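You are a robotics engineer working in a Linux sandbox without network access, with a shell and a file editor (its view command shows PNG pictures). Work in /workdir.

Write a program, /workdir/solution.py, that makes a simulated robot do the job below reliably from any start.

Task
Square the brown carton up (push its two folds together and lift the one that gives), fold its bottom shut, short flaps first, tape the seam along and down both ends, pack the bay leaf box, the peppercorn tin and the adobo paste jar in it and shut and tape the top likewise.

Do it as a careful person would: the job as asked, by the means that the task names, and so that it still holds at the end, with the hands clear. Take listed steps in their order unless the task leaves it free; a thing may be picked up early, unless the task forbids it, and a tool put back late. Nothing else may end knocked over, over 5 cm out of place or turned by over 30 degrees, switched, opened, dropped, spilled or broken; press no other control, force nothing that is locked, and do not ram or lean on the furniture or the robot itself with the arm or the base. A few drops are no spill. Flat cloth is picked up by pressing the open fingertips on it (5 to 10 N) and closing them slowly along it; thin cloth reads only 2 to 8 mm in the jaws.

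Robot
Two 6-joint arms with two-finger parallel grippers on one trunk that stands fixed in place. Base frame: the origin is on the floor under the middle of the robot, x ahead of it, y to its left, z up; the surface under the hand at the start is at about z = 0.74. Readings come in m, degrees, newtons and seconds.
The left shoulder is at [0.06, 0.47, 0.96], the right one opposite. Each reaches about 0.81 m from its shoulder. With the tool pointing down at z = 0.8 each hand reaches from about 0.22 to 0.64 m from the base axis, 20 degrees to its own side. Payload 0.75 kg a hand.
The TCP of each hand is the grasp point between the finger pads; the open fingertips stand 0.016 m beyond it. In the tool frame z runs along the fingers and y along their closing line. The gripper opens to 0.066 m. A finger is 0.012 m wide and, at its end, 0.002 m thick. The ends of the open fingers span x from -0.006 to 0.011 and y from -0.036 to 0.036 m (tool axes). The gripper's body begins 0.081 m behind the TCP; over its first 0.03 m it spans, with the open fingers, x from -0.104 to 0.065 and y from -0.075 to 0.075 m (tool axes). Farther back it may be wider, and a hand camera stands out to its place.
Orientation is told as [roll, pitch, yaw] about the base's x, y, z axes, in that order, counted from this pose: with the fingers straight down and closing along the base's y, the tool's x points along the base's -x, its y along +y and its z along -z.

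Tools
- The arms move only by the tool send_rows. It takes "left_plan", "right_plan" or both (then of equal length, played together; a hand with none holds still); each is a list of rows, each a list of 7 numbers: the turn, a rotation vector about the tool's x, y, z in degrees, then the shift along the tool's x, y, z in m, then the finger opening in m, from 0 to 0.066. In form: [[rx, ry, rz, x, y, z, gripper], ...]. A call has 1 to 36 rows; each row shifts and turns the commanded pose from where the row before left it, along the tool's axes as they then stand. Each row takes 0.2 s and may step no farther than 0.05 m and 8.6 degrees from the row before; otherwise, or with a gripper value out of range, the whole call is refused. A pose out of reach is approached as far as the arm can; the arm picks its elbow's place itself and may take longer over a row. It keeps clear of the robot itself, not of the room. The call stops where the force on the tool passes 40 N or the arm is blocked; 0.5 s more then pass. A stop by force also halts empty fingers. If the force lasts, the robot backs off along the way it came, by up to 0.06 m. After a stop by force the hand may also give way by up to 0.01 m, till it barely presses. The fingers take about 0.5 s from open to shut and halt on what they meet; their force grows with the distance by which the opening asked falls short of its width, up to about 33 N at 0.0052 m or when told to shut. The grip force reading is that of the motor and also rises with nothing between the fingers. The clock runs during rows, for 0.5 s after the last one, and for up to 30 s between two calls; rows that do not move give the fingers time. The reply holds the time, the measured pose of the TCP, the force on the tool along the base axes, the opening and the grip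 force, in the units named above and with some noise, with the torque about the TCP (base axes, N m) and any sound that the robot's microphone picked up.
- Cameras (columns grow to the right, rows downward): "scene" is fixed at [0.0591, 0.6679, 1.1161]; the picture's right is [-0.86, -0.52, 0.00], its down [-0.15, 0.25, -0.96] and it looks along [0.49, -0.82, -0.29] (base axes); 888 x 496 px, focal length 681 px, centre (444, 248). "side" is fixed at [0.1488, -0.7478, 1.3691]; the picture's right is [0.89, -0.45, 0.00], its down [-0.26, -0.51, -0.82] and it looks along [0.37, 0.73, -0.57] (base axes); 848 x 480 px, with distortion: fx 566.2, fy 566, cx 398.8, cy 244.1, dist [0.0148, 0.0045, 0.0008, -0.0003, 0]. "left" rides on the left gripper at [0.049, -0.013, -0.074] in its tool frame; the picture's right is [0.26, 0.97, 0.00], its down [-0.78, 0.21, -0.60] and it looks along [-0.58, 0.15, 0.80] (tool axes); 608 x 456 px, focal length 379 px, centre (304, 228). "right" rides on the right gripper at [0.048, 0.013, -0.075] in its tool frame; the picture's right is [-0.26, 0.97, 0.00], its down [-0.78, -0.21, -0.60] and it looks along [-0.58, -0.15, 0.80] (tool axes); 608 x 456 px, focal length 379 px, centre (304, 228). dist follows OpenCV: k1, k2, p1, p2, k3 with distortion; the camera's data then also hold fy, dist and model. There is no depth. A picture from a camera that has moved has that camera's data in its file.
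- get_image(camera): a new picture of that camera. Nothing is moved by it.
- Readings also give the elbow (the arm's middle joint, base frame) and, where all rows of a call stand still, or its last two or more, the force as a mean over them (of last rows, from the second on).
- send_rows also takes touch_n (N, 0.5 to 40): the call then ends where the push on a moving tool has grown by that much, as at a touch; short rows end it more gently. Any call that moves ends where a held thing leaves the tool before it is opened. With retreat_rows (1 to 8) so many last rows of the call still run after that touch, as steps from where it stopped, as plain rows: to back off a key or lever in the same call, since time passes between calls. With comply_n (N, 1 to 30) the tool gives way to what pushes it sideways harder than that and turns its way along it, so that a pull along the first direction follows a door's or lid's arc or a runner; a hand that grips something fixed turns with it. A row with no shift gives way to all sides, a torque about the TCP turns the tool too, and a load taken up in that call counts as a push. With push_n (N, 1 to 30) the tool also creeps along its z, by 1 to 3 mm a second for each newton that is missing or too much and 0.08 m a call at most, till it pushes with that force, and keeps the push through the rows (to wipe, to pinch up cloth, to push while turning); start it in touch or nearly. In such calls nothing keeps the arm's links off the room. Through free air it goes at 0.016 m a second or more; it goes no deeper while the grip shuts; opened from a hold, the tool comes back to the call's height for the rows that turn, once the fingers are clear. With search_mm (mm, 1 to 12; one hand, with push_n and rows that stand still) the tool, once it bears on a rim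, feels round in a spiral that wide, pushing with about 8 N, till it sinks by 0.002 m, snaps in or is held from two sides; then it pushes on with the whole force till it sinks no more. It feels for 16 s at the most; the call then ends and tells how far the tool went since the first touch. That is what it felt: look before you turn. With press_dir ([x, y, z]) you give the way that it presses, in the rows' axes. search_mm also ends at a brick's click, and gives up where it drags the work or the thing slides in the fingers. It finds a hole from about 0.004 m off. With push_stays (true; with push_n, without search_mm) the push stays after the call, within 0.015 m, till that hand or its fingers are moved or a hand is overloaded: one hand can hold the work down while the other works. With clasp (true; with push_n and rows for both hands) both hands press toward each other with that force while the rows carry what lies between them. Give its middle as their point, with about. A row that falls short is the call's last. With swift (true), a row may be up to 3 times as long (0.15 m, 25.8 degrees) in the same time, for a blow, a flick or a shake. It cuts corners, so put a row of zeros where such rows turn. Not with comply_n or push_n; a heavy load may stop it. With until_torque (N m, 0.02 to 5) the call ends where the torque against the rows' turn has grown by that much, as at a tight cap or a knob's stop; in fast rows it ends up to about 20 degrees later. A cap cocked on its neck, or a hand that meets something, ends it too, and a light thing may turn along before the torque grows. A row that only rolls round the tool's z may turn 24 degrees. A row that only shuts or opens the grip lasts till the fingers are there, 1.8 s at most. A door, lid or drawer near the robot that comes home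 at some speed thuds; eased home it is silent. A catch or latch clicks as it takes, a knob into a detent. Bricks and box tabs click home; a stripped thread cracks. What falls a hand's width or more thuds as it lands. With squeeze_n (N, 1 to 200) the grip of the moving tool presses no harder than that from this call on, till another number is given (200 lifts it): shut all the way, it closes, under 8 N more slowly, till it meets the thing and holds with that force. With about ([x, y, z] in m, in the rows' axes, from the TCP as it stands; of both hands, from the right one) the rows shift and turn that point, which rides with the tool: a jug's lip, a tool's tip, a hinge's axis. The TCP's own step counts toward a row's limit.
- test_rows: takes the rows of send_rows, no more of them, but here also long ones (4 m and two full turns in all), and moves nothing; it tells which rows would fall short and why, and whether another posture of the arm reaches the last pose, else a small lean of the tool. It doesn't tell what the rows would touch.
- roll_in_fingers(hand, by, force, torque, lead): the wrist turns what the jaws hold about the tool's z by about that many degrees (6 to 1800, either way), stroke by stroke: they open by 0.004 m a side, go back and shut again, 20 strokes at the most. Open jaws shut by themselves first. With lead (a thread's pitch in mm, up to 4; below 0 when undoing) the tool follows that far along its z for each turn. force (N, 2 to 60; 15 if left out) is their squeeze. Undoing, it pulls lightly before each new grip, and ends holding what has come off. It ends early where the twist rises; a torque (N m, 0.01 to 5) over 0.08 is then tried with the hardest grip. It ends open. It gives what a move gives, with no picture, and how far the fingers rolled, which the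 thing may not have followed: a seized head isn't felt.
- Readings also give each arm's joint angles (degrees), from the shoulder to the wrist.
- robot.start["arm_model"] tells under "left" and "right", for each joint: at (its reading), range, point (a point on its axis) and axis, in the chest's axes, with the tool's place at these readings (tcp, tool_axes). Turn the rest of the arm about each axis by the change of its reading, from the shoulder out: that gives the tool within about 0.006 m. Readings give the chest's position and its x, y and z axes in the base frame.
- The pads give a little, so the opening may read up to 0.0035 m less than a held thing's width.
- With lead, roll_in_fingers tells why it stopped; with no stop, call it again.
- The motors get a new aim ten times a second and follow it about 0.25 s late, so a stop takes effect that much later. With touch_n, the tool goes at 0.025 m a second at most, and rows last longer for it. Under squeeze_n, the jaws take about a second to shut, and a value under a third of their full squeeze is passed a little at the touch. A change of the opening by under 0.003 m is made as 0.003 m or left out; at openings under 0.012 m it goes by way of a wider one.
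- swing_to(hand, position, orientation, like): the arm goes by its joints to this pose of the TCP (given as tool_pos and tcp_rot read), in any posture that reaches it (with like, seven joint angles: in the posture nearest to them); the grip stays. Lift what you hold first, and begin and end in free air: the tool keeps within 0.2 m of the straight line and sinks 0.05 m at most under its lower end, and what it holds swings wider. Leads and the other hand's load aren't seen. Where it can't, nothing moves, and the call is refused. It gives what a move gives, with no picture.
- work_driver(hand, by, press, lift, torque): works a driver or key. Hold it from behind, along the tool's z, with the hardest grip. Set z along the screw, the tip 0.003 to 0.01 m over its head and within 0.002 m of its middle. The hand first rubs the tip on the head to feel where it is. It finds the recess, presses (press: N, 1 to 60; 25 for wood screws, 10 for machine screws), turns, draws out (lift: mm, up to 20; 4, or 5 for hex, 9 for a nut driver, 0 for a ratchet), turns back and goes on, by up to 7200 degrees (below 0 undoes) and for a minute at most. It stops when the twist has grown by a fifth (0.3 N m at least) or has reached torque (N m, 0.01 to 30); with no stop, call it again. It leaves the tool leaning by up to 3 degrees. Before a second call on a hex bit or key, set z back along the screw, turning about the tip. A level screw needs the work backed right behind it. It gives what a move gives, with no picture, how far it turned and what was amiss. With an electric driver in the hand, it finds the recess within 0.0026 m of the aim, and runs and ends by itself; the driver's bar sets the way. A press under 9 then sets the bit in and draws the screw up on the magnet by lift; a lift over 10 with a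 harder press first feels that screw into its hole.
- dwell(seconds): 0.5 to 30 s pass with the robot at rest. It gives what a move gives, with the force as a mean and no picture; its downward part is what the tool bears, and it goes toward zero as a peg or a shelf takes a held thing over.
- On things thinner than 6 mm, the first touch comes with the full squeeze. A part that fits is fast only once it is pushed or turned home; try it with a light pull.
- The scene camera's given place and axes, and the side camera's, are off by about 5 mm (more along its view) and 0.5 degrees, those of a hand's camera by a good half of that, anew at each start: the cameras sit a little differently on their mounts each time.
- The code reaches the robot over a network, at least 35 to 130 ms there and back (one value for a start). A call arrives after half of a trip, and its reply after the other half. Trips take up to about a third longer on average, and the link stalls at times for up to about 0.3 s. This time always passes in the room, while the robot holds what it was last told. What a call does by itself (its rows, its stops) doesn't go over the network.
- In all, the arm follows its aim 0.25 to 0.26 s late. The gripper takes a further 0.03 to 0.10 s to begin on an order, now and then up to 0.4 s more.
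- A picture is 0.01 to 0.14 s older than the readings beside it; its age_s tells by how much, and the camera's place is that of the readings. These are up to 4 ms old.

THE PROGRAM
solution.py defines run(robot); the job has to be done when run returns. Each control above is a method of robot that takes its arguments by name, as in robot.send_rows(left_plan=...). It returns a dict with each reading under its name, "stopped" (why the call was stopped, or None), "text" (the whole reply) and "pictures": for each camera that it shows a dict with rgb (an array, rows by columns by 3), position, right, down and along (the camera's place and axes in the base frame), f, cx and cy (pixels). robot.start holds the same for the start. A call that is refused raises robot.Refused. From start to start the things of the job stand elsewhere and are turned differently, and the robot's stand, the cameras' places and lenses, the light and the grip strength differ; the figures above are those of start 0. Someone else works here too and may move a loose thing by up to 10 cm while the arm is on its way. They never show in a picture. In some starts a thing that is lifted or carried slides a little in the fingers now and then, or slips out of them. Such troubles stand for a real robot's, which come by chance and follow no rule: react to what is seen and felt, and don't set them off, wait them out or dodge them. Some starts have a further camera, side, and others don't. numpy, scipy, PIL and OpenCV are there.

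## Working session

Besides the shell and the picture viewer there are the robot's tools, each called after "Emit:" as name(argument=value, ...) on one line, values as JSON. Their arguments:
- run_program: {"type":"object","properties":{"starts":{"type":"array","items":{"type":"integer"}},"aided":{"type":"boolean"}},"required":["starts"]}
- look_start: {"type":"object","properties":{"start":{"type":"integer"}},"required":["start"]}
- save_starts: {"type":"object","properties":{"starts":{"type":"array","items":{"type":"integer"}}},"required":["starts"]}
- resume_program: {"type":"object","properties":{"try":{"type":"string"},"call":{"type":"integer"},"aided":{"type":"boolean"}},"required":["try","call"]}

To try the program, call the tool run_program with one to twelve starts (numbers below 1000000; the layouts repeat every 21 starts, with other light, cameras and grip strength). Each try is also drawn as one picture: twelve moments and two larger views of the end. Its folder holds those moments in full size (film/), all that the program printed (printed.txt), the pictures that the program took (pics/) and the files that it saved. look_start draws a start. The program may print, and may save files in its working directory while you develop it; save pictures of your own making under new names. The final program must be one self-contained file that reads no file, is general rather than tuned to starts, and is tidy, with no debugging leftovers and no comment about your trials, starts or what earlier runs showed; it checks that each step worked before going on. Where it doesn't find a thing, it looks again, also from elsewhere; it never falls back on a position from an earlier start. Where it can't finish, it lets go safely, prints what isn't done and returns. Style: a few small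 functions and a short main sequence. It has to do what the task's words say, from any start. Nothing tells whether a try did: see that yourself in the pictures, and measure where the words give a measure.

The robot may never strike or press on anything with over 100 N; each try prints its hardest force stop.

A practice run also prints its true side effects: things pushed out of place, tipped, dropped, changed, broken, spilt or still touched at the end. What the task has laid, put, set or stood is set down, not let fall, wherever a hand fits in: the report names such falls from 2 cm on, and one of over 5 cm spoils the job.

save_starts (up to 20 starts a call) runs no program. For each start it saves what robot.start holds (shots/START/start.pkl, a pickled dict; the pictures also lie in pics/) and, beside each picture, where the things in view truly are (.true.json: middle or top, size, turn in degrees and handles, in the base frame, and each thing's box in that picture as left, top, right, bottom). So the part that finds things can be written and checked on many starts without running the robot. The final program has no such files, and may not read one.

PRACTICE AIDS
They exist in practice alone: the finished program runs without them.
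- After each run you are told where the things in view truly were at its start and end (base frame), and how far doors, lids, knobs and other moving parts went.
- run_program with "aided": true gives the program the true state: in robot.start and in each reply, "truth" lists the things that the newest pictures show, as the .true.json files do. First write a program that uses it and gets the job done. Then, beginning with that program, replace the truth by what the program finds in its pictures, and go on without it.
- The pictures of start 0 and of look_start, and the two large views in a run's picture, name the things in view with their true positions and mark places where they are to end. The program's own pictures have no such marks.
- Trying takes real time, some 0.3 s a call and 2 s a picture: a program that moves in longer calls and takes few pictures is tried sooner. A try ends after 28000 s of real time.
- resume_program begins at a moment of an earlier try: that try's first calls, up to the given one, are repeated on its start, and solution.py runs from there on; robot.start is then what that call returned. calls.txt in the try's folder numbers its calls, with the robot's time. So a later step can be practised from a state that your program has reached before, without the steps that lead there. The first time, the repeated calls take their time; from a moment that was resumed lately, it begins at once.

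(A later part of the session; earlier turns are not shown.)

```bash
cd /workdir && cat src/a_geo.py src/b_arm.py
```

```text
import math

import cv2
import numpy as np
from scipy.ndimage import map_coordinates
from scipy.optimize import least_squares
from scipy.spatial.transform import Rotation

X, Y, Z = np.eye(3)
NONE = np.zeros(3)
TABLE = 0.74
OPEN = 0.066


class Trouble(Exception):
    """A step cannot be finished."""


# ---------------------------------------------------------------- geometry

def V(*values):
    return np.array(values, float)


def unit(v):
    return np.asarray(v, float) / np.linalg.norm(v)


def spin(vector):
    """Rotation matrix of a rotation vector in radians."""
    return Rotation.from_rotvec(vector).as_matrix()


def turn(axis, degrees):
    return spin(unit(axis) * math.radians(degrees))


def rotvec(R):
    return Rotation.from_matrix(R).as_rotvec()


def angle_between(A, B):
    return math.degrees(math.acos(min(1, max(-1, (np.sum(A * B) - 1) / 2))))


def frame(z, x):
    """Axes whose z is given and whose x is as near to the given one as can be."""
    z = unit(z)
    x = unit(x - z * (x @ z))
    return np.column_stack([x, np.cross(z, x), z])


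def rx(a):
    c, s = math.cos(a), math.sin(a)
    return np.array([[1, 0, 0], [0, c, -s], [0, s, c]])


def ry(a):
    c, s = math.cos(a), math.sin(a)
    return np.array([[c, 0, s], [0, 1, 0], [-s, 0, c]])


def rz(a):
    c, s = math.cos(a), math.sin(a)
    return np.array([[c, -s, 0], [s, c, 0], [0, 0, 1]])


def sind(degrees):
    return math.sin(math.radians(degrees))


def cosd(degrees):
    return math.cos(math.radians(degrees))


# ---------------------------------------------------------------- kinematics

DOWN = np.diag([-1.0, 1.0, -1.0])
SHOULDER = {'left': V(0.06, 0.47, 0.96), 'right': V(0.06, -0.47, 0.96)}
JOINT_SIGNS = {'left': V(-1, 1, 1, -1, 1, -1), 'right': V(1, 1, 1, 1, 1, 1)}
JOINT_MIN = np.radians([-172, -102, 4, -170, -102, -170])
JOINT_MAX = np.radians([172, 68, 175, 170, 123, 170])
STIFFNESS = V(80, 160, 280, 85, 250, 13)
UPPER_ARM, FOREARM, HAND = V(0.06, 0, 0.3), 0.3, 0.1997
FLANGE = np.array([[0, 0, 1.0], [0, 1, 0], [-1, 0, 0]])


def chain(side, q):
    """The tool's place and axes, and a point on each joint's axis with its direction."""
    R1 = rz(q[0])
    R3 = R1 @ ry(q[1] + q[2] - math.pi / 2)
    R4 = R3 @ rx(q[3])
    R6 = R4 @ ry(q[4]) @ rx(q[5])
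    shoulder = SHOULDER[side]
    elbow = shoulder + R1 @ ry(q[1]) @ UPPER_ARM
    wrist = elbow + R3[:, 0] * FOREARM
    points = np.array([shoulder, shoulder, elbow, wrist, wrist, wrist])
    axes = np.array([Z, R1[:, 1], R1[:, 1], R3[:, 0], R4[:, 1], R6[:, 0]])
    return wrist + R6[:, 0] * HAND, R6 @ FLANGE, points, axes


def pointing(azimuth, tilt, roll=0):
    """Tool axes: tilted from straight down toward an azimuth, then rolled about the fingers."""
    return turn(Z, azimuth) @ turn(Y, -tilt) @ DOWN @ turn(Z, roll)


def forward(side, q):
    return chain(side, q)[:2]


def jacobian(side, q):
    p, _, points, axes = chain(side, q)
    return np.vstack([np.cross(axes, p - points).T, axes.T])


def inverse(side, p, R, near=None):
    """Joint angles for a pose, with the wrist bent the way nearest to near; None out of reach."""
    d = p - R[:, 2] * HAND - SHOULDER[side]
    span, upper = np.linalg.norm(d), np.linalg.norm(UPPER_ARM)
    if not 0.1 < span < upper + FOREARM - 0.004:
        return None
    crank = math.atan2(UPPER_ARM[0], UPPER_ARM[2])
    rise = math.acos((upper ** 2 + span ** 2 - FOREARM ** 2) / (2 * upper * span))
    bend = math.acos((span ** 2 - upper ** 2 - FOREARM ** 2) / (2 * upper * FOREARM))
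    arm = [math.atan2(d[1], d[0]), math.atan2(math.hypot(d[0], d[1]), d[2]) - rise - crank, bend + crank]
    M = (rz(arm[0]) @ ry(arm[1] + arm[2] - math.pi / 2)).T @ R @ FLANGE.T
    ways = [V(*arm, math.atan2(s * M[1, 0], -s * M[2, 0]), s * math.acos(min(1, max(-1, M[0, 0]))),
              math.atan2(s * M[0, 1], s * M[0, 2])) for s in (1, -1)]
    q = ways[0] if near is None else min(ways, key=lambda way: np.abs(way - near).sum())
    return q if np.all(q > JOINT_MIN) and np.all(q < JOINT_MAX) else None


def refine(side, q, p, R):
    """Joint angles close to q that agree with a finely measured pose."""
    p0, R0 = forward(side, q)
    J = jacobian(side, q) * V(1, 1, 1, 0.1, 0.1, 0.1)[:, None]
    return q + np.linalg.solve(J.T @ J + 1e-4 * np.eye(6), J.T @ np.r_[p - p0, 0.1 * rotvec(R @ R0.T)])


def lag(side, q, way):
    """How far the soft joints stay behind their aim: sag under the links' weight, and friction."""
    _, R, points, axes = chain(side, q)
    load = np.zeros(6)
    for joint, centre, mass in ((1, points[1:3].mean(0), 0.8), (2, points[2:4].mean(0), 0.75),
                                (5, points[3] + 0.09 * R[:, 2], 0.7)):
        load[:joint + 1] += (axes * np.cross(centre - points, -9.81 * mass * Z)).sum(1)[:joint + 1]
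    friction = V(0.1, 0.25 + 0.085 * abs(load[1]), 0.45, 0.33, 0.3, 0.25)
    return np.radians(V(0, 0.13, 0.1, 0.4, 0.35, 0) * load - way * friction)


# ---------------------------------------------------------------- arms

class Arm:
    """One arm. Poses are true ones: the errors of the readings are allowed for."""

    def __init__(self, side, reply):
        self.side = side
        self.errors = np.zeros(12)      # joint offsets, then shift and turn of the camera on its mount
        self.way = np.zeros(6)          # the direction in which each joint last moved
        self.trim = np.zeros(6)         # how much each joint was measured to lag beyond the model
        self.grip, self.push = OPEN, np.zeros(3)
        self.load = (0.0, np.zeros(3))  # mass in the hand, and its centre in the tool's frame
        self.lever = np.zeros(3)        # where the push acts, in the tool's frame
        self.read(reply)
        self.aim = (forward(side, self.reading)[0] + V(0.001, 0, 0.0055), DOWN)
        self.target = self.reading.copy()

    def read(self, reply):
        get = lambda name: np.array(reply[f'{self.side}_{name}'], float)
        q = np.radians(np.delete(get('joint angles'), 2)) * JOINT_SIGNS[self.side]
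        R = Rotation.from_euler('xyz', get('tcp_rot'), degrees=True).as_matrix() @ DOWN
        self.reading = refine(self.side, q, get('tool_pos'), R)
        self.force, self.opening = get('wrist_force'), float(get('opening'))

    @property
    def at(self):
        return forward(self.side, self.reading + self.errors[:6])

    @property
    def goal(self):
        return forward(self.side, self.target + self.errors[:6])

    @property
    def pose(self):
        return (*self.goal, self.grip, self.push)

    def solve(self, p, R, near=None):
        q = inverse(self.side, p, R, self.target + self.errors[:6] if near is None else near)
        if q is None:
            raise Trouble(f'the {self.side} hand cannot reach {np.round(p, 3)}')
        return q

    def strain(self):
        """How far the soft joints give under the hand's push and load."""
        weight, R = 9.81 * self.load[0] * Z, self.goal[1]
        wrench = np.r_[self.push + weight, np.cross(R @ self.load[1], weight) + np.cross(R @ self.lever, self.push)]
        return jacobian(self.side, self.target).T @ wrench / STIFFNESS

    def command(self):
        return forward(self.side, self.target - lag(self.side, self.target, self.way) - self.trim + self.strain())

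    def row(self, p, R, grip, push):
        """The row that takes the commanded pose to where it must be for the hand to push so at p, R."""
        q = self.solve(p, R) - self.errors[:6]
        self.way = np.clip(self.way + (q - self.target) / math.radians(0.4), -1, 1)
        self.target, self.grip, self.push = q, grip, push
        (p, R), (p0, R0) = self.command(), self.aim
        twist, shift = np.degrees(rotvec(R0.T @ R)), R0.T @ (p - p0)
        twist *= min(1, 8.5 / (np.linalg.norm(twist) + 1e-9))
        shift *= min(1, 0.049 / (np.linalg.norm(shift) + 1e-9))
        self.aim = (p0 + R0 @ shift, R0 @ spin(np.radians(twist)))
        return [float(value) for value in (*twist, *shift, grip)]

    def halted(self):
        """After a stop the commanded pose is the measured one."""
        self.target, self.push = self.reading.copy(), np.zeros(3)
        self.trim[:] = 0
        self.aim = self.command()

    def line(self, *keys, step=0.03, after=None):
        """Poses along straight lines through keys (place, axes, opening, push); None keeps a value."""
        poses = list(after or [])
        for key in keys:
            p0, R0, _, f0 = last = poses[-1] if poses else self.pose
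            p1, R1, grip, f1 = (old if new is None else new for new, old in zip((*key, None, None, None), last))
            twist = rotvec(R0.T @ R1)
            n = math.ceil(max(np.linalg.norm(p1 - p0) / step, angle_between(R0, R1) / 6.5,
                              np.linalg.norm(f1 - f0) / 4, 1) - 1e-6)
            poses += [(p0 + (p1 - p0) * t, R0 @ spin(twist * t), grip, f0 + (f1 - f0) * t)
                      for t in np.arange(1, n + 1) / n]
        return poses

    def swing(self, p, R, grip=None, near=None):
        """Poses along an even move of the joints."""
        q0, q1 = self.target + self.errors[:6], self.solve(p, R, near)
        fine = [forward(self.side, q0 + (q1 - q0) * t) for t in np.linspace(0, 1, 41)]
        pace = [max(np.linalg.norm(a[0] - b[0]) / 0.035, angle_between(a[1], b[1]) / 7) for a, b in zip(fine, fine[1:])]
        n = max(1, math.ceil(max(pace) * 40))
        return [(*forward(self.side, q0 + (q1 - q0) * i / n), self.grip if grip is None else grip, NONE)
                for i in range(1, n + 1)]


class Rig:
    """Both arms and their cameras."""

    def __init__(self, robot):
        self.robot = robot
        self.left, self.right = Arm('left', robot.start), Arm('right', robot.start)

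    def move(self, left=None, right=None, **options):
        """Plays lists of poses; returns why they were stopped, or None."""
        paths = {arm: path for arm, path in ((self.left, left), (self.right, right)) if path}
        count = max(map(len, paths.values()))
        for first in range(0, count, 36):
            rows = range(first, min(count, first + 36))
            plans = {arm.side + '_plan': [arm.row(*path[min(i, len(path) - 1)]) for i in rows]
                     for arm, path in paths.items()}
            reply = self.robot.send_rows(**plans, **options)
            self.left.read(reply)
            self.right.read(reply)
            if reply['stopped']:
                for arm in paths:
                    arm.halted()
                return reply['stopped']
        return None

    def reposture(self, arm, p, R, near):
        """Goes to a pose in the posture nearest to near, also with the wrist bent the other way."""
        q = arm.solve(p, R, near) - arm.errors[:6]
        arm.target, arm.way, arm.push = q, np.sign(q - arm.target), NONE
        arm.aim = p, R = arm.command()
        reply = self.robot.swing_to(
            hand=arm.side, position=p.tolist(), like=np.insert(np.degrees(q * JOINT_SIGNS[arm.side]), 2, 0).tolist(),
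            orientation=Rotation.from_matrix(R @ DOWN).as_euler('xyz', degrees=True).tolist())
        arm.read(reply)

    def settle(self, *arms, within=0.0015):
        """Corrects hands in free air till they are where they were sent."""
        for _ in range(3):
            again = {}
            for arm in arms:
                if np.linalg.norm(arm.goal[0] - arm.at[0]) > within:
                    miss = arm.reading - arm.target
                    wrong = np.abs(miss) > np.radians([0.08, 0.08, 0.08, 0.3, 0.15, 0.6])
                    arm.trim += miss * wrong
                    arm.way[wrong] = -np.sign(miss[wrong])
                    again[arm.side] = [arm.pose]
            if not again:
                break
            self.move(**again)

    def look(self, arm):
        return View(arm, self.robot.get_image(camera=arm.side)['pictures'][arm.side])
```

```bash
cd /workdir && cat src/c_see.py src/d_survey.py dev/harness.py dev/f0.py
```

```text
# ---------------------------------------------------------------- pictures

def mount(side):
    """Place and axes (right, down, along) of a hand camera in the tool's frame."""
    s = 1 if side == 'left' else -1
    return V(0.0484, -0.0126 * s, -0.0741), frame(V(-0.5775, 0.153 * s, 0.802), V(0.2565 * s, 0.9665, 0))


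def camera_pose(side, q, errors):
    p, R = forward(side, q + errors[:6])
    place, axes = mount(side)
    return p + R @ (place + errors[6:9]), R @ spin(errors[9:]) @ axes


def looking(side, eye, spot, roll):
    """The tool's pose that puts its camera at eye, with spot in the free part of the picture."""
    place, axes = mount(side)
    along = unit(spot - eye)
    camera = frame(along, np.cross(turn(Z, roll) @ X, along)) @ rx(math.radians(-8))
    R = camera @ axes.T
    return eye - R @ place, R


def finger_corners(opening):
    """Corners of the two fingers' hulls in the tool's frame."""
    half = opening / 2
    section = [(x, half + y, z) for z, xs, ys in ((0.016, (-0.002, 0.007), (0, 0.002)),
                                                  (-0.036, (-0.022, 0.033), (0.003, 0.024)),
                                                  (-0.06, (-0.022, 0.033), (0.005, 0.026)))
               for x in xs for y in ys]
    return [np.array(section) * V(1, s, 1) for s in (1, -1)]


def sample(image, pixels, outside=0):
    return map_coordinates(image, [pixels[..., 1], pixels[..., 0]], order=1, cval=outside)


class View:
    """A picture from a hand camera."""

    def __init__(self, arm, picture):
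        self.arm = arm
        self.focal, self.centre = picture['f'], V(picture['cx'], picture['cy']) - 0.5
        place, axes = mount(arm.side)
        R = np.column_stack([picture['right'], picture['down'], picture['along']]) @ axes.T
        self.q = refine(arm.side, arm.reading, picture['position'] - R @ place, R)
        self.rgb = cv2.GaussianBlur(picture['rgb'].astype(np.float32), (0, 0), 0.7)
        self.hidden = np.ones(self.rgb.shape[:2], np.float32)
        self.hidden[3:-3, 3:-3] = 0
        for corners in finger_corners(arm.opening):
            hull = cv2.convexHull(self.pixels(corners, (place, axes)).astype(np.int32))
            cv2.fillConvexPoly(self.hidden, hull, 1)
            cv2.polylines(self.hidden, [hull], True, 1, 34)

    @property
    def pose(self):
        return camera_pose(self.arm.side, self.q, self.arm.errors)

    def pixels(self, points, pose=None):
        place, axes = pose or self.pose
        seen = (points - place) @ axes
        return seen[..., :2] / np.maximum(seen[..., 2:], 0.005) * self.focal + self.centre

    def tint(self, blur=1.0):
        """Log ratios of red to green and of green to blue: colour whatever the brightness."""
        return -np.diff(np.log(cv2.GaussianBlur(self.rgb, (0, 0), blur) + 2), axis=2)

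    def commonest(self, low, high):
        """The commonest tint within a range."""
        tints = self.tint(1.5)[(self.hidden == 0) & (self.rgb.mean(2) > 45)]
        bins = [np.arange(a, b, 0.01) for a, b in zip(low, high)]
        counts = cv2.GaussianBlur(np.histogram2d(*tints.T, bins)[0], (0, 0), 1.5, borderType=cv2.BORDER_CONSTANT)
        return V(*low) + 0.01 * (V(*np.unravel_index(counts.argmax(), counts.shape)) + 0.5)

    def likeness(self, tint, spread):
        """From 0 to 1: how near each pixel comes to a tint."""
        return np.exp(-(((self.tint() - tint) / spread) ** 2).sum(2) / 2).astype(np.float32) * (self.rgb.max(2) > 22)

    def from_above(self, image, height, middle, size, cell):
        """image laid out on a level plane (rows along x, columns along y), zero where it is hidden."""
        steps = np.arange(-size, size + cell / 2, cell)
        grid = np.stack(np.broadcast_arrays(middle[0] + steps[:, None], middle[1] + steps, height), -1)
        return sample(image * (1 - self.hidden), self.pixels(grid)).astype(np.float32), grid


def best_match(plan, grid, shape, yaws):
    """Score, place and yaw at which shape (a function of two coordinates) best matches a plan view."""
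    cell = grid[1, 0, 0] - grid[0, 0, 0]
    steps = np.arange(-round(0.26 / cell), round(0.26 / cell) + 1) * cell
    best = (-np.inf, None, None)
    for yaw in yaws:
        c, s = cosd(yaw), sind(yaw)
        kernel = shape(c * steps[:, None] + s * steps, c * steps - s * steps[:, None]).astype(np.float32)
        scores = cv2.filter2D(plan, -1, kernel, borderType=cv2.BORDER_CONSTANT) / np.abs(kernel).sum()
        at = np.unravel_index(scores.argmax(), scores.shape)
        if scores[at] > best[0]:
            best = (scores[at], grid[at], yaw)
    return best


def find_edges(view, image, pixels, normals, reach, least):
    """Along each normal, the pixel where image drops most, and whether the drop is clear."""
    steps = np.arange(-reach, reach + 0.01, 0.25 if reach < 5 else 0.5)
    line = pixels[:, None] + normals[:, None] * steps[:, None]
    drop = sample(image, line - normals[:, None]) - sample(image, line + normals[:, None])
    drop[sample(view.hidden, line, 1) > 0] = 0
    at = drop.argmax(1)
    return line[np.arange(len(line)), at], (drop.max(1) > least) & (at > 0) & (at < len(steps) - 1)


# ---------------------------------------------------------------- the flat carton, and calibration on it

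LONG, WIDE, HIGH, FLAP, BOARD = 0.22, 0.15, 0.101, 0.076, 0.0035
CARD_SPREAD = V(0.05, 0.07)


def flat_outline():
    """Points on the flat carton's upper edges, and the outward direction at each.

    The frame stands on the table under the middle of the front wall, x toward the right fold.
    """
    edges = [((-0.11, 0.046), (-0.11, -0.046)), ((0.26, -0.046), (0.26, 0.046))]
    for left, right, end in ((-0.107, 0.037, 0.123), (0.043, 0.257, 0.127)):
        corners = [(right, 0.052), (right, end), (left, end), (left, 0.052)]
        for a, b in zip(corners, corners[1:]):
            edges += [(a, b), ((b[0], -b[1]), (a[0], -a[1]))]
    points, outward = [], []
    for a, b in np.array(edges):
        n = int(np.linalg.norm(b - a) / 0.006)
        for t in (np.arange(n) + 0.5) / n:
            x, y = a + (b - a) * t
            points.append((x, y, min(0.0125, 0.0081 + 0.035 * (x + 0.11))))
            outward.append(unit(np.cross(np.r_[b - a, 0], Z)))
    return np.array(points), np.array(outward)


def spot_flat(view):
    """Rough place and yaw of the flat carton in a picture, or None."""
    card = view.likeness(view.commonest((0.17, 0.3), (0.5, 0.62)), CARD_SPREAD)
    plan, grid = view.from_above(2 * card - 1, TABLE + 0.01, V(0.45, -0.15), 0.5, 0.005)
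    inside = lambda u, v, rim: (np.abs(u) < 0.185 + rim) & (np.abs(v) < 0.125 + rim)
    score, middle, yaw = best_match(plan, grid, lambda u, v: 2 * inside(u, v, 0) - 1 * inside(u, v, 0.03),
                                    np.arange(-180, 0, 3))
    return (V(*middle[:2], TABLE) - 0.075 * turn(Z, yaw) @ X, yaw) if score > 0.25 else None


def locate_camera(view):
    """The camera's pose in the flat carton's frame and the covariance of that, or None."""
    rough = spot_flat(view)
    if rough is None:
        return None
    B, (place, axes) = turn(Z, rough[1]), view.pose
    pose = lambda x: (B.T @ (place - rough[0]) + x[:3], spin(x[3:]) @ B.T @ axes)
    points, outward = flat_outline()
    slot = (np.abs(points[:, 0] - 0.04) < 0.004) & (np.abs(outward[:, 0]) > 0.5)
    warmth, x = view.rgb[..., 0] - view.rgb[..., 2], np.zeros(6)
    for reach in (28, 15, 8, 4, 2.5, 2.5):
        pixels = view.pixels(points, pose(x))
        along = view.pixels(points + 0.001 * np.cross(Z, outward), pose(x)) - pixels
        normals = along[:, ::-1] * V(-1, 1) / np.linalg.norm(along, axis=1)[:, None]
        found, clear = find_edges(view, warmth, pixels, normals, reach, 8)
        clear &= ~slot | (reach < 10)
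        miss = lambda x: ((view.pixels(points[clear], pose(x)) - found[clear]) * normals[clear]).sum(1)
        fit = least_squares(lambda x: np.r_[miss(x), x[:3] / 0.02, x[3:] / 0.06], x,
                            loss='cauchy', f_scale=max(0.5, reach / 6))
        x = fit.x
    return (*pose(x), np.linalg.inv(fit.jac.T @ fit.jac)) if (np.abs(miss(x)) < 0.8).sum() > 70 else None


ERROR_SIZES = np.r_[np.radians([1.5, 0.5, 0.5, 3, 2, 3]), [0.003] * 3, np.radians([0.3] * 3)]


def adjust(sightings, origin, yaw):
    """Errors of both arms and the carton's pose that explain all sightings, and each one's misfit."""
    weights = [np.linalg.cholesky(np.linalg.inv(0.5 * spread + np.diag([4e-4] * 3 + [1.2e-3] * 3) ** 2)).T
               for _, (_, _, spread) in sightings]

    def unpack(x):
        errors = {'left': x[:12] * ERROR_SIZES, 'right': x[12:24] * ERROR_SIZES}
        return errors, origin + V(x[24], x[25], 0) * 0.05, yaw + 10 * x[26]

    def misfits(x):
        errors, place, heading = unpack(x)
        B = rz(math.radians(heading))
        for (view, (eye, axes, _)), weight in zip(sightings, weights):
            p, R = camera_pose(view.arm.side, view.q, errors[view.arm.side])
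            yield weight @ np.r_[B.T @ (p - place) - eye, rotvec(B.T @ R @ axes.T)]

    x = least_squares(lambda x: np.concatenate([*misfits(x), x]), np.zeros(27), loss='soft_l1', f_scale=2).x
    return *unpack(x), np.array([np.linalg.norm(m) for m in misfits(x)])


PARKED = {'left': V(0.33, 0.42, 1.08), 'right': V(0.33, -0.56, 1.08)}
CALIBRATION_VIEWS = {
    'right': [((0.40, -0.06, 1.05), 160), ((0.24, -0.19, 1.07), 40), ((0.26, -0.03, 1.05), -70),
              ((0.30, -0.54, 1.03), -40), ((0.34, -0.52, 1.02), -140)],
    'left': [((0.22, 0.06, 1.08), 50), ((0.45, 0.07, 1.02), 60), ((0.27, 0.02, 1.04), -70),
             ((0.36, -0.07, 1.05), 180), ((0.48, 0.22, 1.03), -100)]}
EASY_WRIST = V(0, 0, 1.5, 0, 1.5, 0)


def park(arm):
    return arm.swing(PARKED[arm.side], DOWN, OPEN, EASY_WRIST)


def view_from(rig, arm, eye, spot, roll=0):
    rig.move(**{arm.side: arm.swing(*looking(arm.side, V(*eye), spot, roll), OPEN, EASY_WRIST)})
    return rig.look(arm)


def calibrate(rig):
    """Finds the flat carton, and from several views of it the errors of both arms."""
    rig.move(left=park(rig.left))
    for spot in (V(0.42, -0.24, TABLE), V(0.42, -0.05, TABLE), V(0.42, -0.42, TABLE)):
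        rough = spot_flat(view_from(rig, rig.right, (0.3, spot[1], 1.17), spot, 90))
        if rough:
            break
    else:
        raise Trouble('the flat carton was not found')
    middle = rough[0] + 0.07 * turn(Z, rough[1]) @ X
    sightings = []
    for arm in (rig.right, rig.left):
        for eye, roll in CALIBRATION_VIEWS[arm.side]:
            view = view_from(rig, arm, eye, middle, roll)
            sightings.append((view, locate_camera(view)))
        rig.move(**{arm.side: park(arm)})
    errors, origin, yaw, misfits = adjust([s for s in sightings if s[1]], *rough)
    for arm in (rig.left, rig.right):
        arm.errors = errors[arm.side]
    return origin, yaw, misfits


import os, pickle, time, traceback
np.set_printoptions(precision=4, suppress=True, linewidth=170)
START = int(os.getcwd().split('start')[-1].split('_')[0])
DRY = False
LOG = open('log.txt', 'w')
def say(*a):
    print(*a, file=LOG, flush=True)
class Spy:
    def __init__(s, robot, first=0):
        s.robot = robot; s.start = robot.start; s.Refused = robot.Refused; s.n = first; s.log = []; s.truth = {}; s.rig = None; s.rep = robot.start; s.note('start', {}, robot.start)
    def note(s, name, kw, rep):
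        for t in rep.get('truth', []): s.truth[t['name'].replace('brown carton ', '')] = dict(t, call=s.n)
        if 'left_tool_pos' in rep: s.rep = rep
        arms = {a.side: pickle.loads(pickle.dumps(a.__dict__)) for a in (s.rig.left, s.rig.right)} if s.rig else None
        s.log.append(dict(call=s.n, name=name, kw={k: v for k, v in kw.items() if 'plan' not in k}, arms=arms,
                          rep={k: ({c: {a: b for a, b in p.items() if a != 'rgb'} for c, p in v.items()} if k == 'pictures' else v) for k, v in rep.items()}))
        if name not in ('start', 'get_image'):
            for line in rep['text'].split('\n'):
                if line.strip() and not line.startswith(('t:', 'left_', 'right_', 'chest', 'left joints', 'right joints', 'truth', 'stops so far')): say('    call', s.n, line[:230])
    def __getattr__(s, name):
        def call(**kw):
            rep = getattr(s.robot, name)(**kw); s.n += 1; s.note(name, kw, rep); return rep
        return call
def pics(*cams):
    for c in cams:
        if c != 'side' or 'side' in SIDE: SPY.get_image(camera=c)
    say('    pics', SPY.n, cams)
def show(tag='', gun=False):
    T = SPY.truth; g = lambda n: T.get(n, {}).get('now'); c = T.get('brown carton', {}); r = SPY.rig
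    f = lambda v: '/'.join('-' if x is None else f'{x:.0f}' for x in v)
    out = [f"[{SPY.n}] {tag} t={SPY.rep['t']:.0f}"] + [f"{a.side[0]}:e{f((a.at[0] - a.goal[0]) * 1000)} F{f(a.force)} o{a.opening * 1000:.0f}" + (f' J{f(np.degrees(a.reading - a.target))}' if np.abs(a.reading - a.target).max() > 0.1 else '') for a in (r.left, r.right)]
    out += ['w', g('left wall'), 'b', f([g(n + ' bottom flap') for n in ('left', 'right', 'front', 'back')]), 't', f([g(n + ' top flap') for n in ('left', 'right', 'front', 'back')]), f(V(*c.get('centre', (0, 0, 0))) * 1000), f([c.get('yaw'), c.get('tilt')])]
    if gun and 'red tape gun' in T:
        t = T['red tape gun']; p, R = r.right.at
        a, b = R.T @ (V(*t['centre']) - p), R.T @ (V(*t['handles'][0]) - p) if 'handles' in t else V(0, 0, 0)
        out += ['| gun', t['centre'], t['yaw'], t['tilt'], 'in hand', f(a * 1000), f(b * 1000), 'old' if t['call'] != SPY.n else '', 'M', SPY.rep['right_moment']]
    say(*out)
def checkpoint(name, **state):
    r = SPY.rig
    r.move(left=[r.left.pose]) if SPY.log[-1]['name'] == 'get_image' else None
    pickle.dump(dict(call=SPY.n, arms={a.side: a.__dict__ for a in (r.left, r.right)}, truth=SPY.truth, side=SIDE, state=state), open(f'ck_{name}.pkl', 'wb'))
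    say('CHECKPOINT', name, SPY.n)
def run(robot):
    global SPY, SIDE
    ck = pickle.load(open(f'/workdir/runs/{RESUME[0]}/ck_{RESUME[1]}.pkl', 'rb')) if RESUME else None
    SPY = Spy(robot, ck['call'] if ck else 0); rig = SPY.rig = Rig(SPY); SIDE = ck['side'] if ck else list(robot.start['pictures'])
    if ck:
        SPY.truth = {**ck['truth'], **SPY.truth}
        for a in (rig.left, rig.right):
            a.__dict__.update(ck['arms'][a.side])
            if RESUME[0] < '021': a.trim[:] = 0
    try: main(rig, rig.left, rig.right, **(ck['state'] if ck else {}))
    except Exception: say(traceback.format_exc()); print(traceback.format_exc()[-300:])
    finally: pickle.dump(SPY.log, open('log.pkl', 'wb'))
RESUME = None
def carton():
    T = SPY.truth; c = T['brown carton']; B = turn(Z, c['yaw']); return V(*c['centre'][:2], TABLE), B
def box_truth():
    """Centre of the box from its walls."""
    T = SPY.truth; new = [n for n in ('brown carton', 'back wall', 'left wall', 'right wall') if T[n]['call'] == SPY.n]
    c = lambda n: V(*T[n]['centre']); say('   ', new, *[c(n) for n in ('brown carton', 'back wall', 'left wall', 'right wall')])
    return (c('left wall') + c('right wall')) / 2, unit(c('right wall') - c('left wall'))
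def live(h, dry=(0.415, -0.157, -107)):
    if DRY: return V(*dry[:2], TABLE + h), turn(Z, dry[2])
    g = lambda n: V(*SPY.truth[n]['centre']); c = (g('left wall') + g('right wall')) / 2
    return V(*c[:2], TABLE + h), frame(Z, g('right wall') - g('left wall'))
up = lambda k, h: (k[0] + Z * h, *k[1:])
def pad(hinge, inward, across, angle, push=0, down=0, lean=0, gap=0.03, r=0.062):
    """The right hand, fingers down, with the tip of its outer pad on a flap."""
    along = lambda a: inward * sind(a) + Z * cosd(a)
    axes = frame(-along(lean), across); tip = hinge + along(angle) * r - along(angle + 90) * 0.002
    return tip + along(lean + 90) * gap / 2 - axes @ V(0.002, 0, 0.016), axes, gap, along(angle + 90) * push - Z * down
ROLLER = V(0.141, -0.0505, 0); BLADE = V(0.125, -0.030, 0); GRASP = V(-0.048, -0.02, 0)
def gun_in_hand(R, lean=38):
    """Axes and origin of the gun in the tool's frame."""
    if DRY: G = frame(X * sind(lean) - Z * cosd(lean), -X).T; return -G @ GRASP, G
    t = SPY.truth['red tape gun']; p, A = R.at; a, b = A.T @ (V(*t['centre']) - p), A.T @ (V(*t['handles'][0]) - p)
    d = unit(a - b); z = unit(np.cross(d, Y)); G = frame(z, d) @ turn(Z, -math.degrees(math.atan2(18, 93.5)))
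    say('    gun in hand', a, 'lean %.1f skew %.1f' % (math.degrees(math.atan2(G[2, 0], -G[0, 0])), math.degrees(math.asin(G[1, 0]))), 'roller', a + G @ ROLLER, t['call'] == SPY.n)
    return a, G
class Taper:
    def __init__(t, rig, rim, S):
        t.rig, t.rim, t.S = rig, rim, S; t.u, t.v = S[:, 0], S[:, 1]; t.s = -t.u; t.see()
    def see(t):
        pics('side'); t.a0, t.G = gun_in_hand(t.rig.right, 41); t.rig.right.lever = t.a0 + t.G @ ROLLER
    def k(t, a, z, phi, F=NONE, b=0):
        Q = frame(np.cross(Z, t.s), t.s * cosd(phi) + Z * sind(phi)); A = Q @ t.G.T
        return t.rim + t.S @ V(a, b, z) - A @ (t.a0 + t.G @ ROLLER), A, 0, F
    def rep(t, tag):
        global LOG
        R = t.rig.right; keep = LOG; LOG = open('/dev/null', 'w'); pics('side'); a1, G1 = gun_in_hand(R, 41); p, A = R.at
        rim1, S1 = live(t.rim[2] - TABLE, (0.405, -0.208, -98)); LOG = keep; x = S1.T @ A @ G1[:, 0]; show(tag)
        say('      roller', (S1.T @ (p + A @ (a1 + G1 @ ROLLER) - rim1) * 1000).round(), 'phi %.0f side %.0f' % (math.degrees(math.atan2(x[2], -x[0])), math.degrees(math.asin(x[1]))),
            'lean %.0f skew %.0f' % (math.degrees(math.atan2(G1[2, 0], -G1[0, 0])), math.degrees(math.asin(G1[1, 0]))), 'box', rim1[:2])
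```

```bash
cd /workdir && for e in e5 e6 e8 e7; do echo "=== $e"; cat dev/$e.py; done
```

```text
=== e5
RESUME = ('008_start10', 'cal')
def main(rig, L, R, o, yaw):
    pics('side'); B = turn(Z, yaw); u, v = B[:, 0], B[:, 1]; W = lambda a, b, z: o + B @ V(a, b, z)
    def l(a, z, f=NONE, t=25):
        RL = frame(u * sind(t) - Z * cosd(t), -u); return (W(a, 0, z) - RL @ V(0.007, 0, 0.016), RL, 0, f)
    def r(th, f=NONE, out=0, up=0):
        t = np.interp(th, (30, 75), (25, 16)); deep = np.interp(th, (12, 45), (-0.0035, 0.004))
        a, z = 0.112 + 0.15 * cosd(th) + out, 0.005 + 0.15 * sind(th) + up
        RR = frame(-u * sind(t) - Z * cosd(t), -v); s = np.sign(RR[:, 1] @ u)
        return (W(a, 0, z) - RR @ V(0.0025, s * 0.033, 0.016 - deep), RR, OPEN, f)
    wall = lambda: SPY.truth['left wall']['now']
    rig.move(left=L.swing(*l(-0.13, 0.07)[:3], EASY_WRIST), right=R.swing(*r(0, NONE, .01, .09)[:3], EASY_WRIST))
    rig.move(left=L.line(l(-0.128, 0.012), step=0.02), right=R.line(r(0, NONE, .012, .02), step=0.02)); rig.settle(L, R)
    rig.move(left=L.line(l(-0.128, -.001, -Z), step=0.005), right=R.line(r(0, NONE, .012, .0), step=0.005)); show('down')
    o = o - u * 0.008
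    rig.move(right=R.line(r(0, NONE, 0, .0), step=0.005))
    rig.move(left=L.line(l(-0.12, -.001, 18 * u - Z)), right=R.line(r(0, -18 * u, 0, .0))); show('in')
    for th in (8, 16, 30, 45, 60, 75, 84):
        F = np.interp(th, (10, 20, 45, 90), (18, 12, 6, 4)); d = unit(u * (0.22 + 0.15 * cosd(th)) + Z * 0.15 * sind(th))
        rig.move(left=L.line(l(-0.12, -.001, F * (d @ u) * u - Z, np.interp(th, (30, 75), (25, 38)))), right=R.line(r(th, -F * d, 0, np.interp(th, (15, 60), (0, -0.003))), step=0.008)); show(f'arc {th}')
        if wall() < th - 12: return
    rad = lambda th, N=None: -(N or np.interp(th, (95, 125), (14, 4))) * (u * cosd(th) + Z * sind(th)) + 1.5 * (Z * cosd(th) - u * sind(th))
    rig.move(right=R.line(r(84, rad(84), 0, -0.006))); show('press'); pics('side', 'scene')
    rig.move(left=L.line(l(-0.14, 0.005, NONE, 38), l(-0.22, 0.06, NONE, 38), l(-0.3, 0.12, NONE, 38))); show('left gone')
    checkpoint('press', o=o, yaw=yaw)
    for top in (100, 115, 130):
        rig.move(right=R.line(*[r(th, rad(th), 0, -0.006) for th in np.linspace(top - 12, top, 4)], step=0.012)); show(f'to {top}')
    for th in (120, 110, 100, 90):
        rig.move(right=R.line(r(th, rad(th, 4), 0, -0.006), step=0.008)); show(f'back {th}')
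    rig.move(right=R.line(r(90, NONE, 0.004, 0.005), r(90, NONE, 0.02, 0.05), step=0.008)); show('free'); SPY.dwell(seconds=20); show('later')
    pics('side', 'scene'); checkpoint('sq', o=o, yaw=yaw)
=== e6
RESUME = ('016_start10', 'press')
def main(rig, L, R, o, yaw):
    B = turn(Z, yaw); u, v = B[:, 0], B[:, 1]; W = lambda a, b, z: o + B @ V(a, b, z)
    def r(th, f=NONE, out=0, up=0):
        t = 16; deep = 0.004
        a, z = 0.112 + 0.15 * cosd(th) + out, 0.005 + 0.15 * sind(th) + up
        RR = frame(-u * sind(t) - Z * cosd(t), -v); s = np.sign(RR[:, 1] @ u)
        return (W(a, 0, z) - RR @ V(0.0025, s * 0.033, 0.016 - deep), RR, OPEN, f)
    f = lambda th: -np.interp(th, (85, 95, 105, 120), (10, 7, 4, 2.5)) * Z - u * np.interp(th, (85, 105), (2, 0))
    for top in (96, 108, 120, 132, 144, 150):
        rig.move(right=R.line(*[r(th, f(th), 0, -0.004) for th in np.linspace(max(top - 12, 85) if top < 150 else 145, top, 4)], step=0.012)); show(f'to {top}')
    pics('side')
    for th in (135, 120, 110, 100, 95, 90):
        rig.move(right=R.line(r(th, NONE, 0, 0.002), step=0.008)); show(f'back {th}')
    rig.move(right=R.line(r(90, NONE, 0.004, 0.01), r(90, NONE, 0.02, 0.05), step=0.008)); show('free'); SPY.dwell(seconds=20); show('later')
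    pics('side', 'scene'); checkpoint('sq', o=o, yaw=yaw)
=== e8
RESUME = ('017_start10', 'sq')
HALF = V(0.1135, 0.0507, 0.0785)
FC = 10
def quarter(rig, p0, B0, p1, S1, lift):
    """p0, p1: middle of the clasp at the start and at the end."""
    L, R = rig.left, rig.right; B1 = S1 @ turn(X, -90)
    def hand(s, c, B, gap=0, force=0):
        u = B[:, 0]
        if s < 0: Rt = frame(u * cosd(14) - Z * sind(14), np.cross(u, Z)); return c - u * (HALF[0] + gap) - Rt @ V(0.002, 0, 0.0165), Rt, 0, force * u
        Rt = frame(-X * cosd(6) + Y * sind(6), Y)
        return c + B @ ((HALF[0] + gap) * X - Rt @ V(0, 0, 0.016)), B @ Rt, 0.06, -force * u
    up = lambda k, h: (k[0] + Z * h, *k[1:])
    both = lambda *a: rig.move(left=L.line(hand(-1, *a), step=0.007), right=R.line(hand(1, *a), step=0.007))
    if R.target[4] > 0:
        rig.move(right=R.line((R.goal[0] + Z * 0.06,)))
        rig.reposture(R, *up(hand(1, p0, B0, 0.08), 0.16)[:2], V(0, 0, 1.5, -1, -1.3, -1))
    rig.move(left=L.swing(*up(hand(-1, p0, B0, 0.04), 0.1)[:3], EASY_WRIST), right=R.line(up(hand(1, p0, B0, 0.04), 0.1)))
    rig.move(left=L.line(hand(-1, p0, B0, 0.02)), right=R.line(hand(1, p0, B0, 0.02))); rig.settle(L, R); show('beside')
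    both(p0, B0); both(p0, B0, 0, FC); show('clasp')
    w = rotvec(B1 @ B0.T); hi0, hi1 = V(*p0[:2], TABLE + lift), V(*p1[:2], TABLE + lift)
    path = [(p0 + (hi0 - p0) * t, B0) for t in np.linspace(0, 1, 10)[1:]] + [(hi0 + (hi1 - hi0) * t, spin(w * t) @ B0) for t in np.linspace(0, 1, 19)[1:]]
    for i in range(0, 27, 9):
        rig.move(left=[hand(-1, c, B, 0, FC) for c, B in path[i:i + 9]], right=[hand(1, c, B, 0, FC) for c, B in path[i:i + 9]]); show('turn'); assert DRY or SPY.truth['brown carton']['centre'][2] > 0.76
    both(p1, B1, 0, FC); show('down')
    both(p1, B1); both(p1, B1, 0.025); pics('side'); show('free')
def main(rig, L, R, o, yaw):
    pics('side'); c0, u = box_truth(); B0 = frame(Z, u)
    S = turn(Z, -105); c1 = V(0.42, -0.14, TABLE + 0.126)
    quarter(rig, c0 + Z * 0.018, B0, c1 + S @ V(0, 0.018, 0), S, 0.18)
    c, u = (c1, S[:, 0]) if DRY else box_truth(); S = frame(Z, u); rim = V(*c[:2], TABLE + 0.178); W = lambda a, b, z: rim + S @ V(a, b, z)
    checkpoint('inv', rim=rim, S=S)
=== e7
RESUME = ('029_start10', 'inv')
def live(h):
    if DRY: return V(0.419, -0.1435, TABLE + h), turn(Z, -105)
    g = lambda n: V(*SPY.truth[n]['centre']); c = (g('left wall') + g('right wall')) / 2
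    return V(*c[:2], TABLE + h), frame(Z, g('right wall') - g('left wall'))
def main(rig, L, R, rim, S):
    pics('side'); rim, S = live(0.177); W = lambda a, b, z: rim + S @ V(a, b, z)
    def short(s, an, F=0, r=0.058):
        t = np.clip(88 - an, 15 if s > 0 else 46, 84)
        Rt = frame(-s * X * sind(t) - Z * cosd(t), -Z) if s > 0 else pointing(np.interp(an, (20, 50), (8, 22)), t)
        tip = V(s * (0.1115 - r * sind(an) + 0.002 * cosd(an)), 0, -0.0037 + r * cosd(an) + 0.002 * sind(an) - max(0, an) / 90 * 0.002)
        return W(*tip) - S @ Rt @ V(0.002, 0, 0.016), S @ Rt, 0.05 if s > 0 else 0, S @ V(-s * cosd(an), 0, -sind(an)) * F
    rig.move(left=L.line((L.goal[0] + Z * 0.06,)), right=R.line((R.goal[0] + Z * 0.08 + S[:, 0] * 0.01,)))
    rig.move(left=L.swing(*short(-1, -20)[:3]), right=R.line(short(1, -20))); rig.settle(L, R); show('ready')
    rig.move(left=L.line(short(-1, 0), step=0.008), right=R.line(short(1, 0), step=0.008))
    F = 0; flap = lambda: (SPY.truth['left bottom flap']['now'] + SPY.truth['right bottom flap']['now']) / 2
    for top in (5, 10, 15, 20, 25, 30, 36, 42, 50, 58, 66, 74, 82, 90, 90, 84, 78, 70, 62, 54, 46, 38, 30):
        rig.move(left=L.line(short(-1, top, F), step=0.008), right=R.line(short(1, top, F), step=0.008))
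        for _ in range(0 if DRY else 2):
            if abs(top - flap()) < 1: break
            F = max(0, F + 0.5 * (top - flap())); rig.move(left=L.line(short(-1, top, F)), right=R.line(short(1, top, F)))
        show(f'short {top} F={F:.1f}')
        if not DRY and SPY.truth['left wall']['now'] < 70: return
        if top == 90: pics('side')
    rig.move(left=L.line(*[short(-1, a) for a in range(top, -11, -5)]), right=R.line(*[short(1, a) for a in range(top, -11, -5)])); show('back')
    pics('side')
    rig.move(left=L.line((L.goal[0] - S[:, 0] * 0.06,)), right=R.line((R.goal[0] + Z * 0.08,)))
    rim, S = live(0.177); checkpoint('short', rim=rim, S=S)
    def deep(s, an, r=0.05, f=0):
        Rt = pointing(75, 22 if s < 0 else 0)
        return W(s * (0.11 - r * sind(an) + 0.0035 * cosd(an)), 0, -0.0037 + r * cosd(an) + 0.0035 * sind(an)) - Rt @ V(0.002, 0, 0.016), Rt, 0, NONE
    if not DRY and SPY.truth['right bottom flap']['now'] < 25: return
    rig.reposture(R, deep(1, 90)[0] + Z * 0.15, deep(1, 90)[1], EASY_WRIST)
    for s, tops in ((1, (100, 115, 130)), (-1, (125,))):
        rig.move(right=R.line((deep(s, 90)[0] + Z * 0.1, deep(s, 90)[1], 0)))
        for top in tops:
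            k = deep(s, top, 0.04)
            rig.move(right=R.line((V(*k[0][:2], rim[2] + 0.07),), k, step=0.008)); show(f'deep {s} {top}')
            rig.move(right=R.line((V(*k[0][:2], rim[2] + 0.1),), step=0.008)); show('back')
    pics('side'); SPY.dwell(seconds=25); show('later')
    checkpoint('deep', rim=rim, S=S)
```

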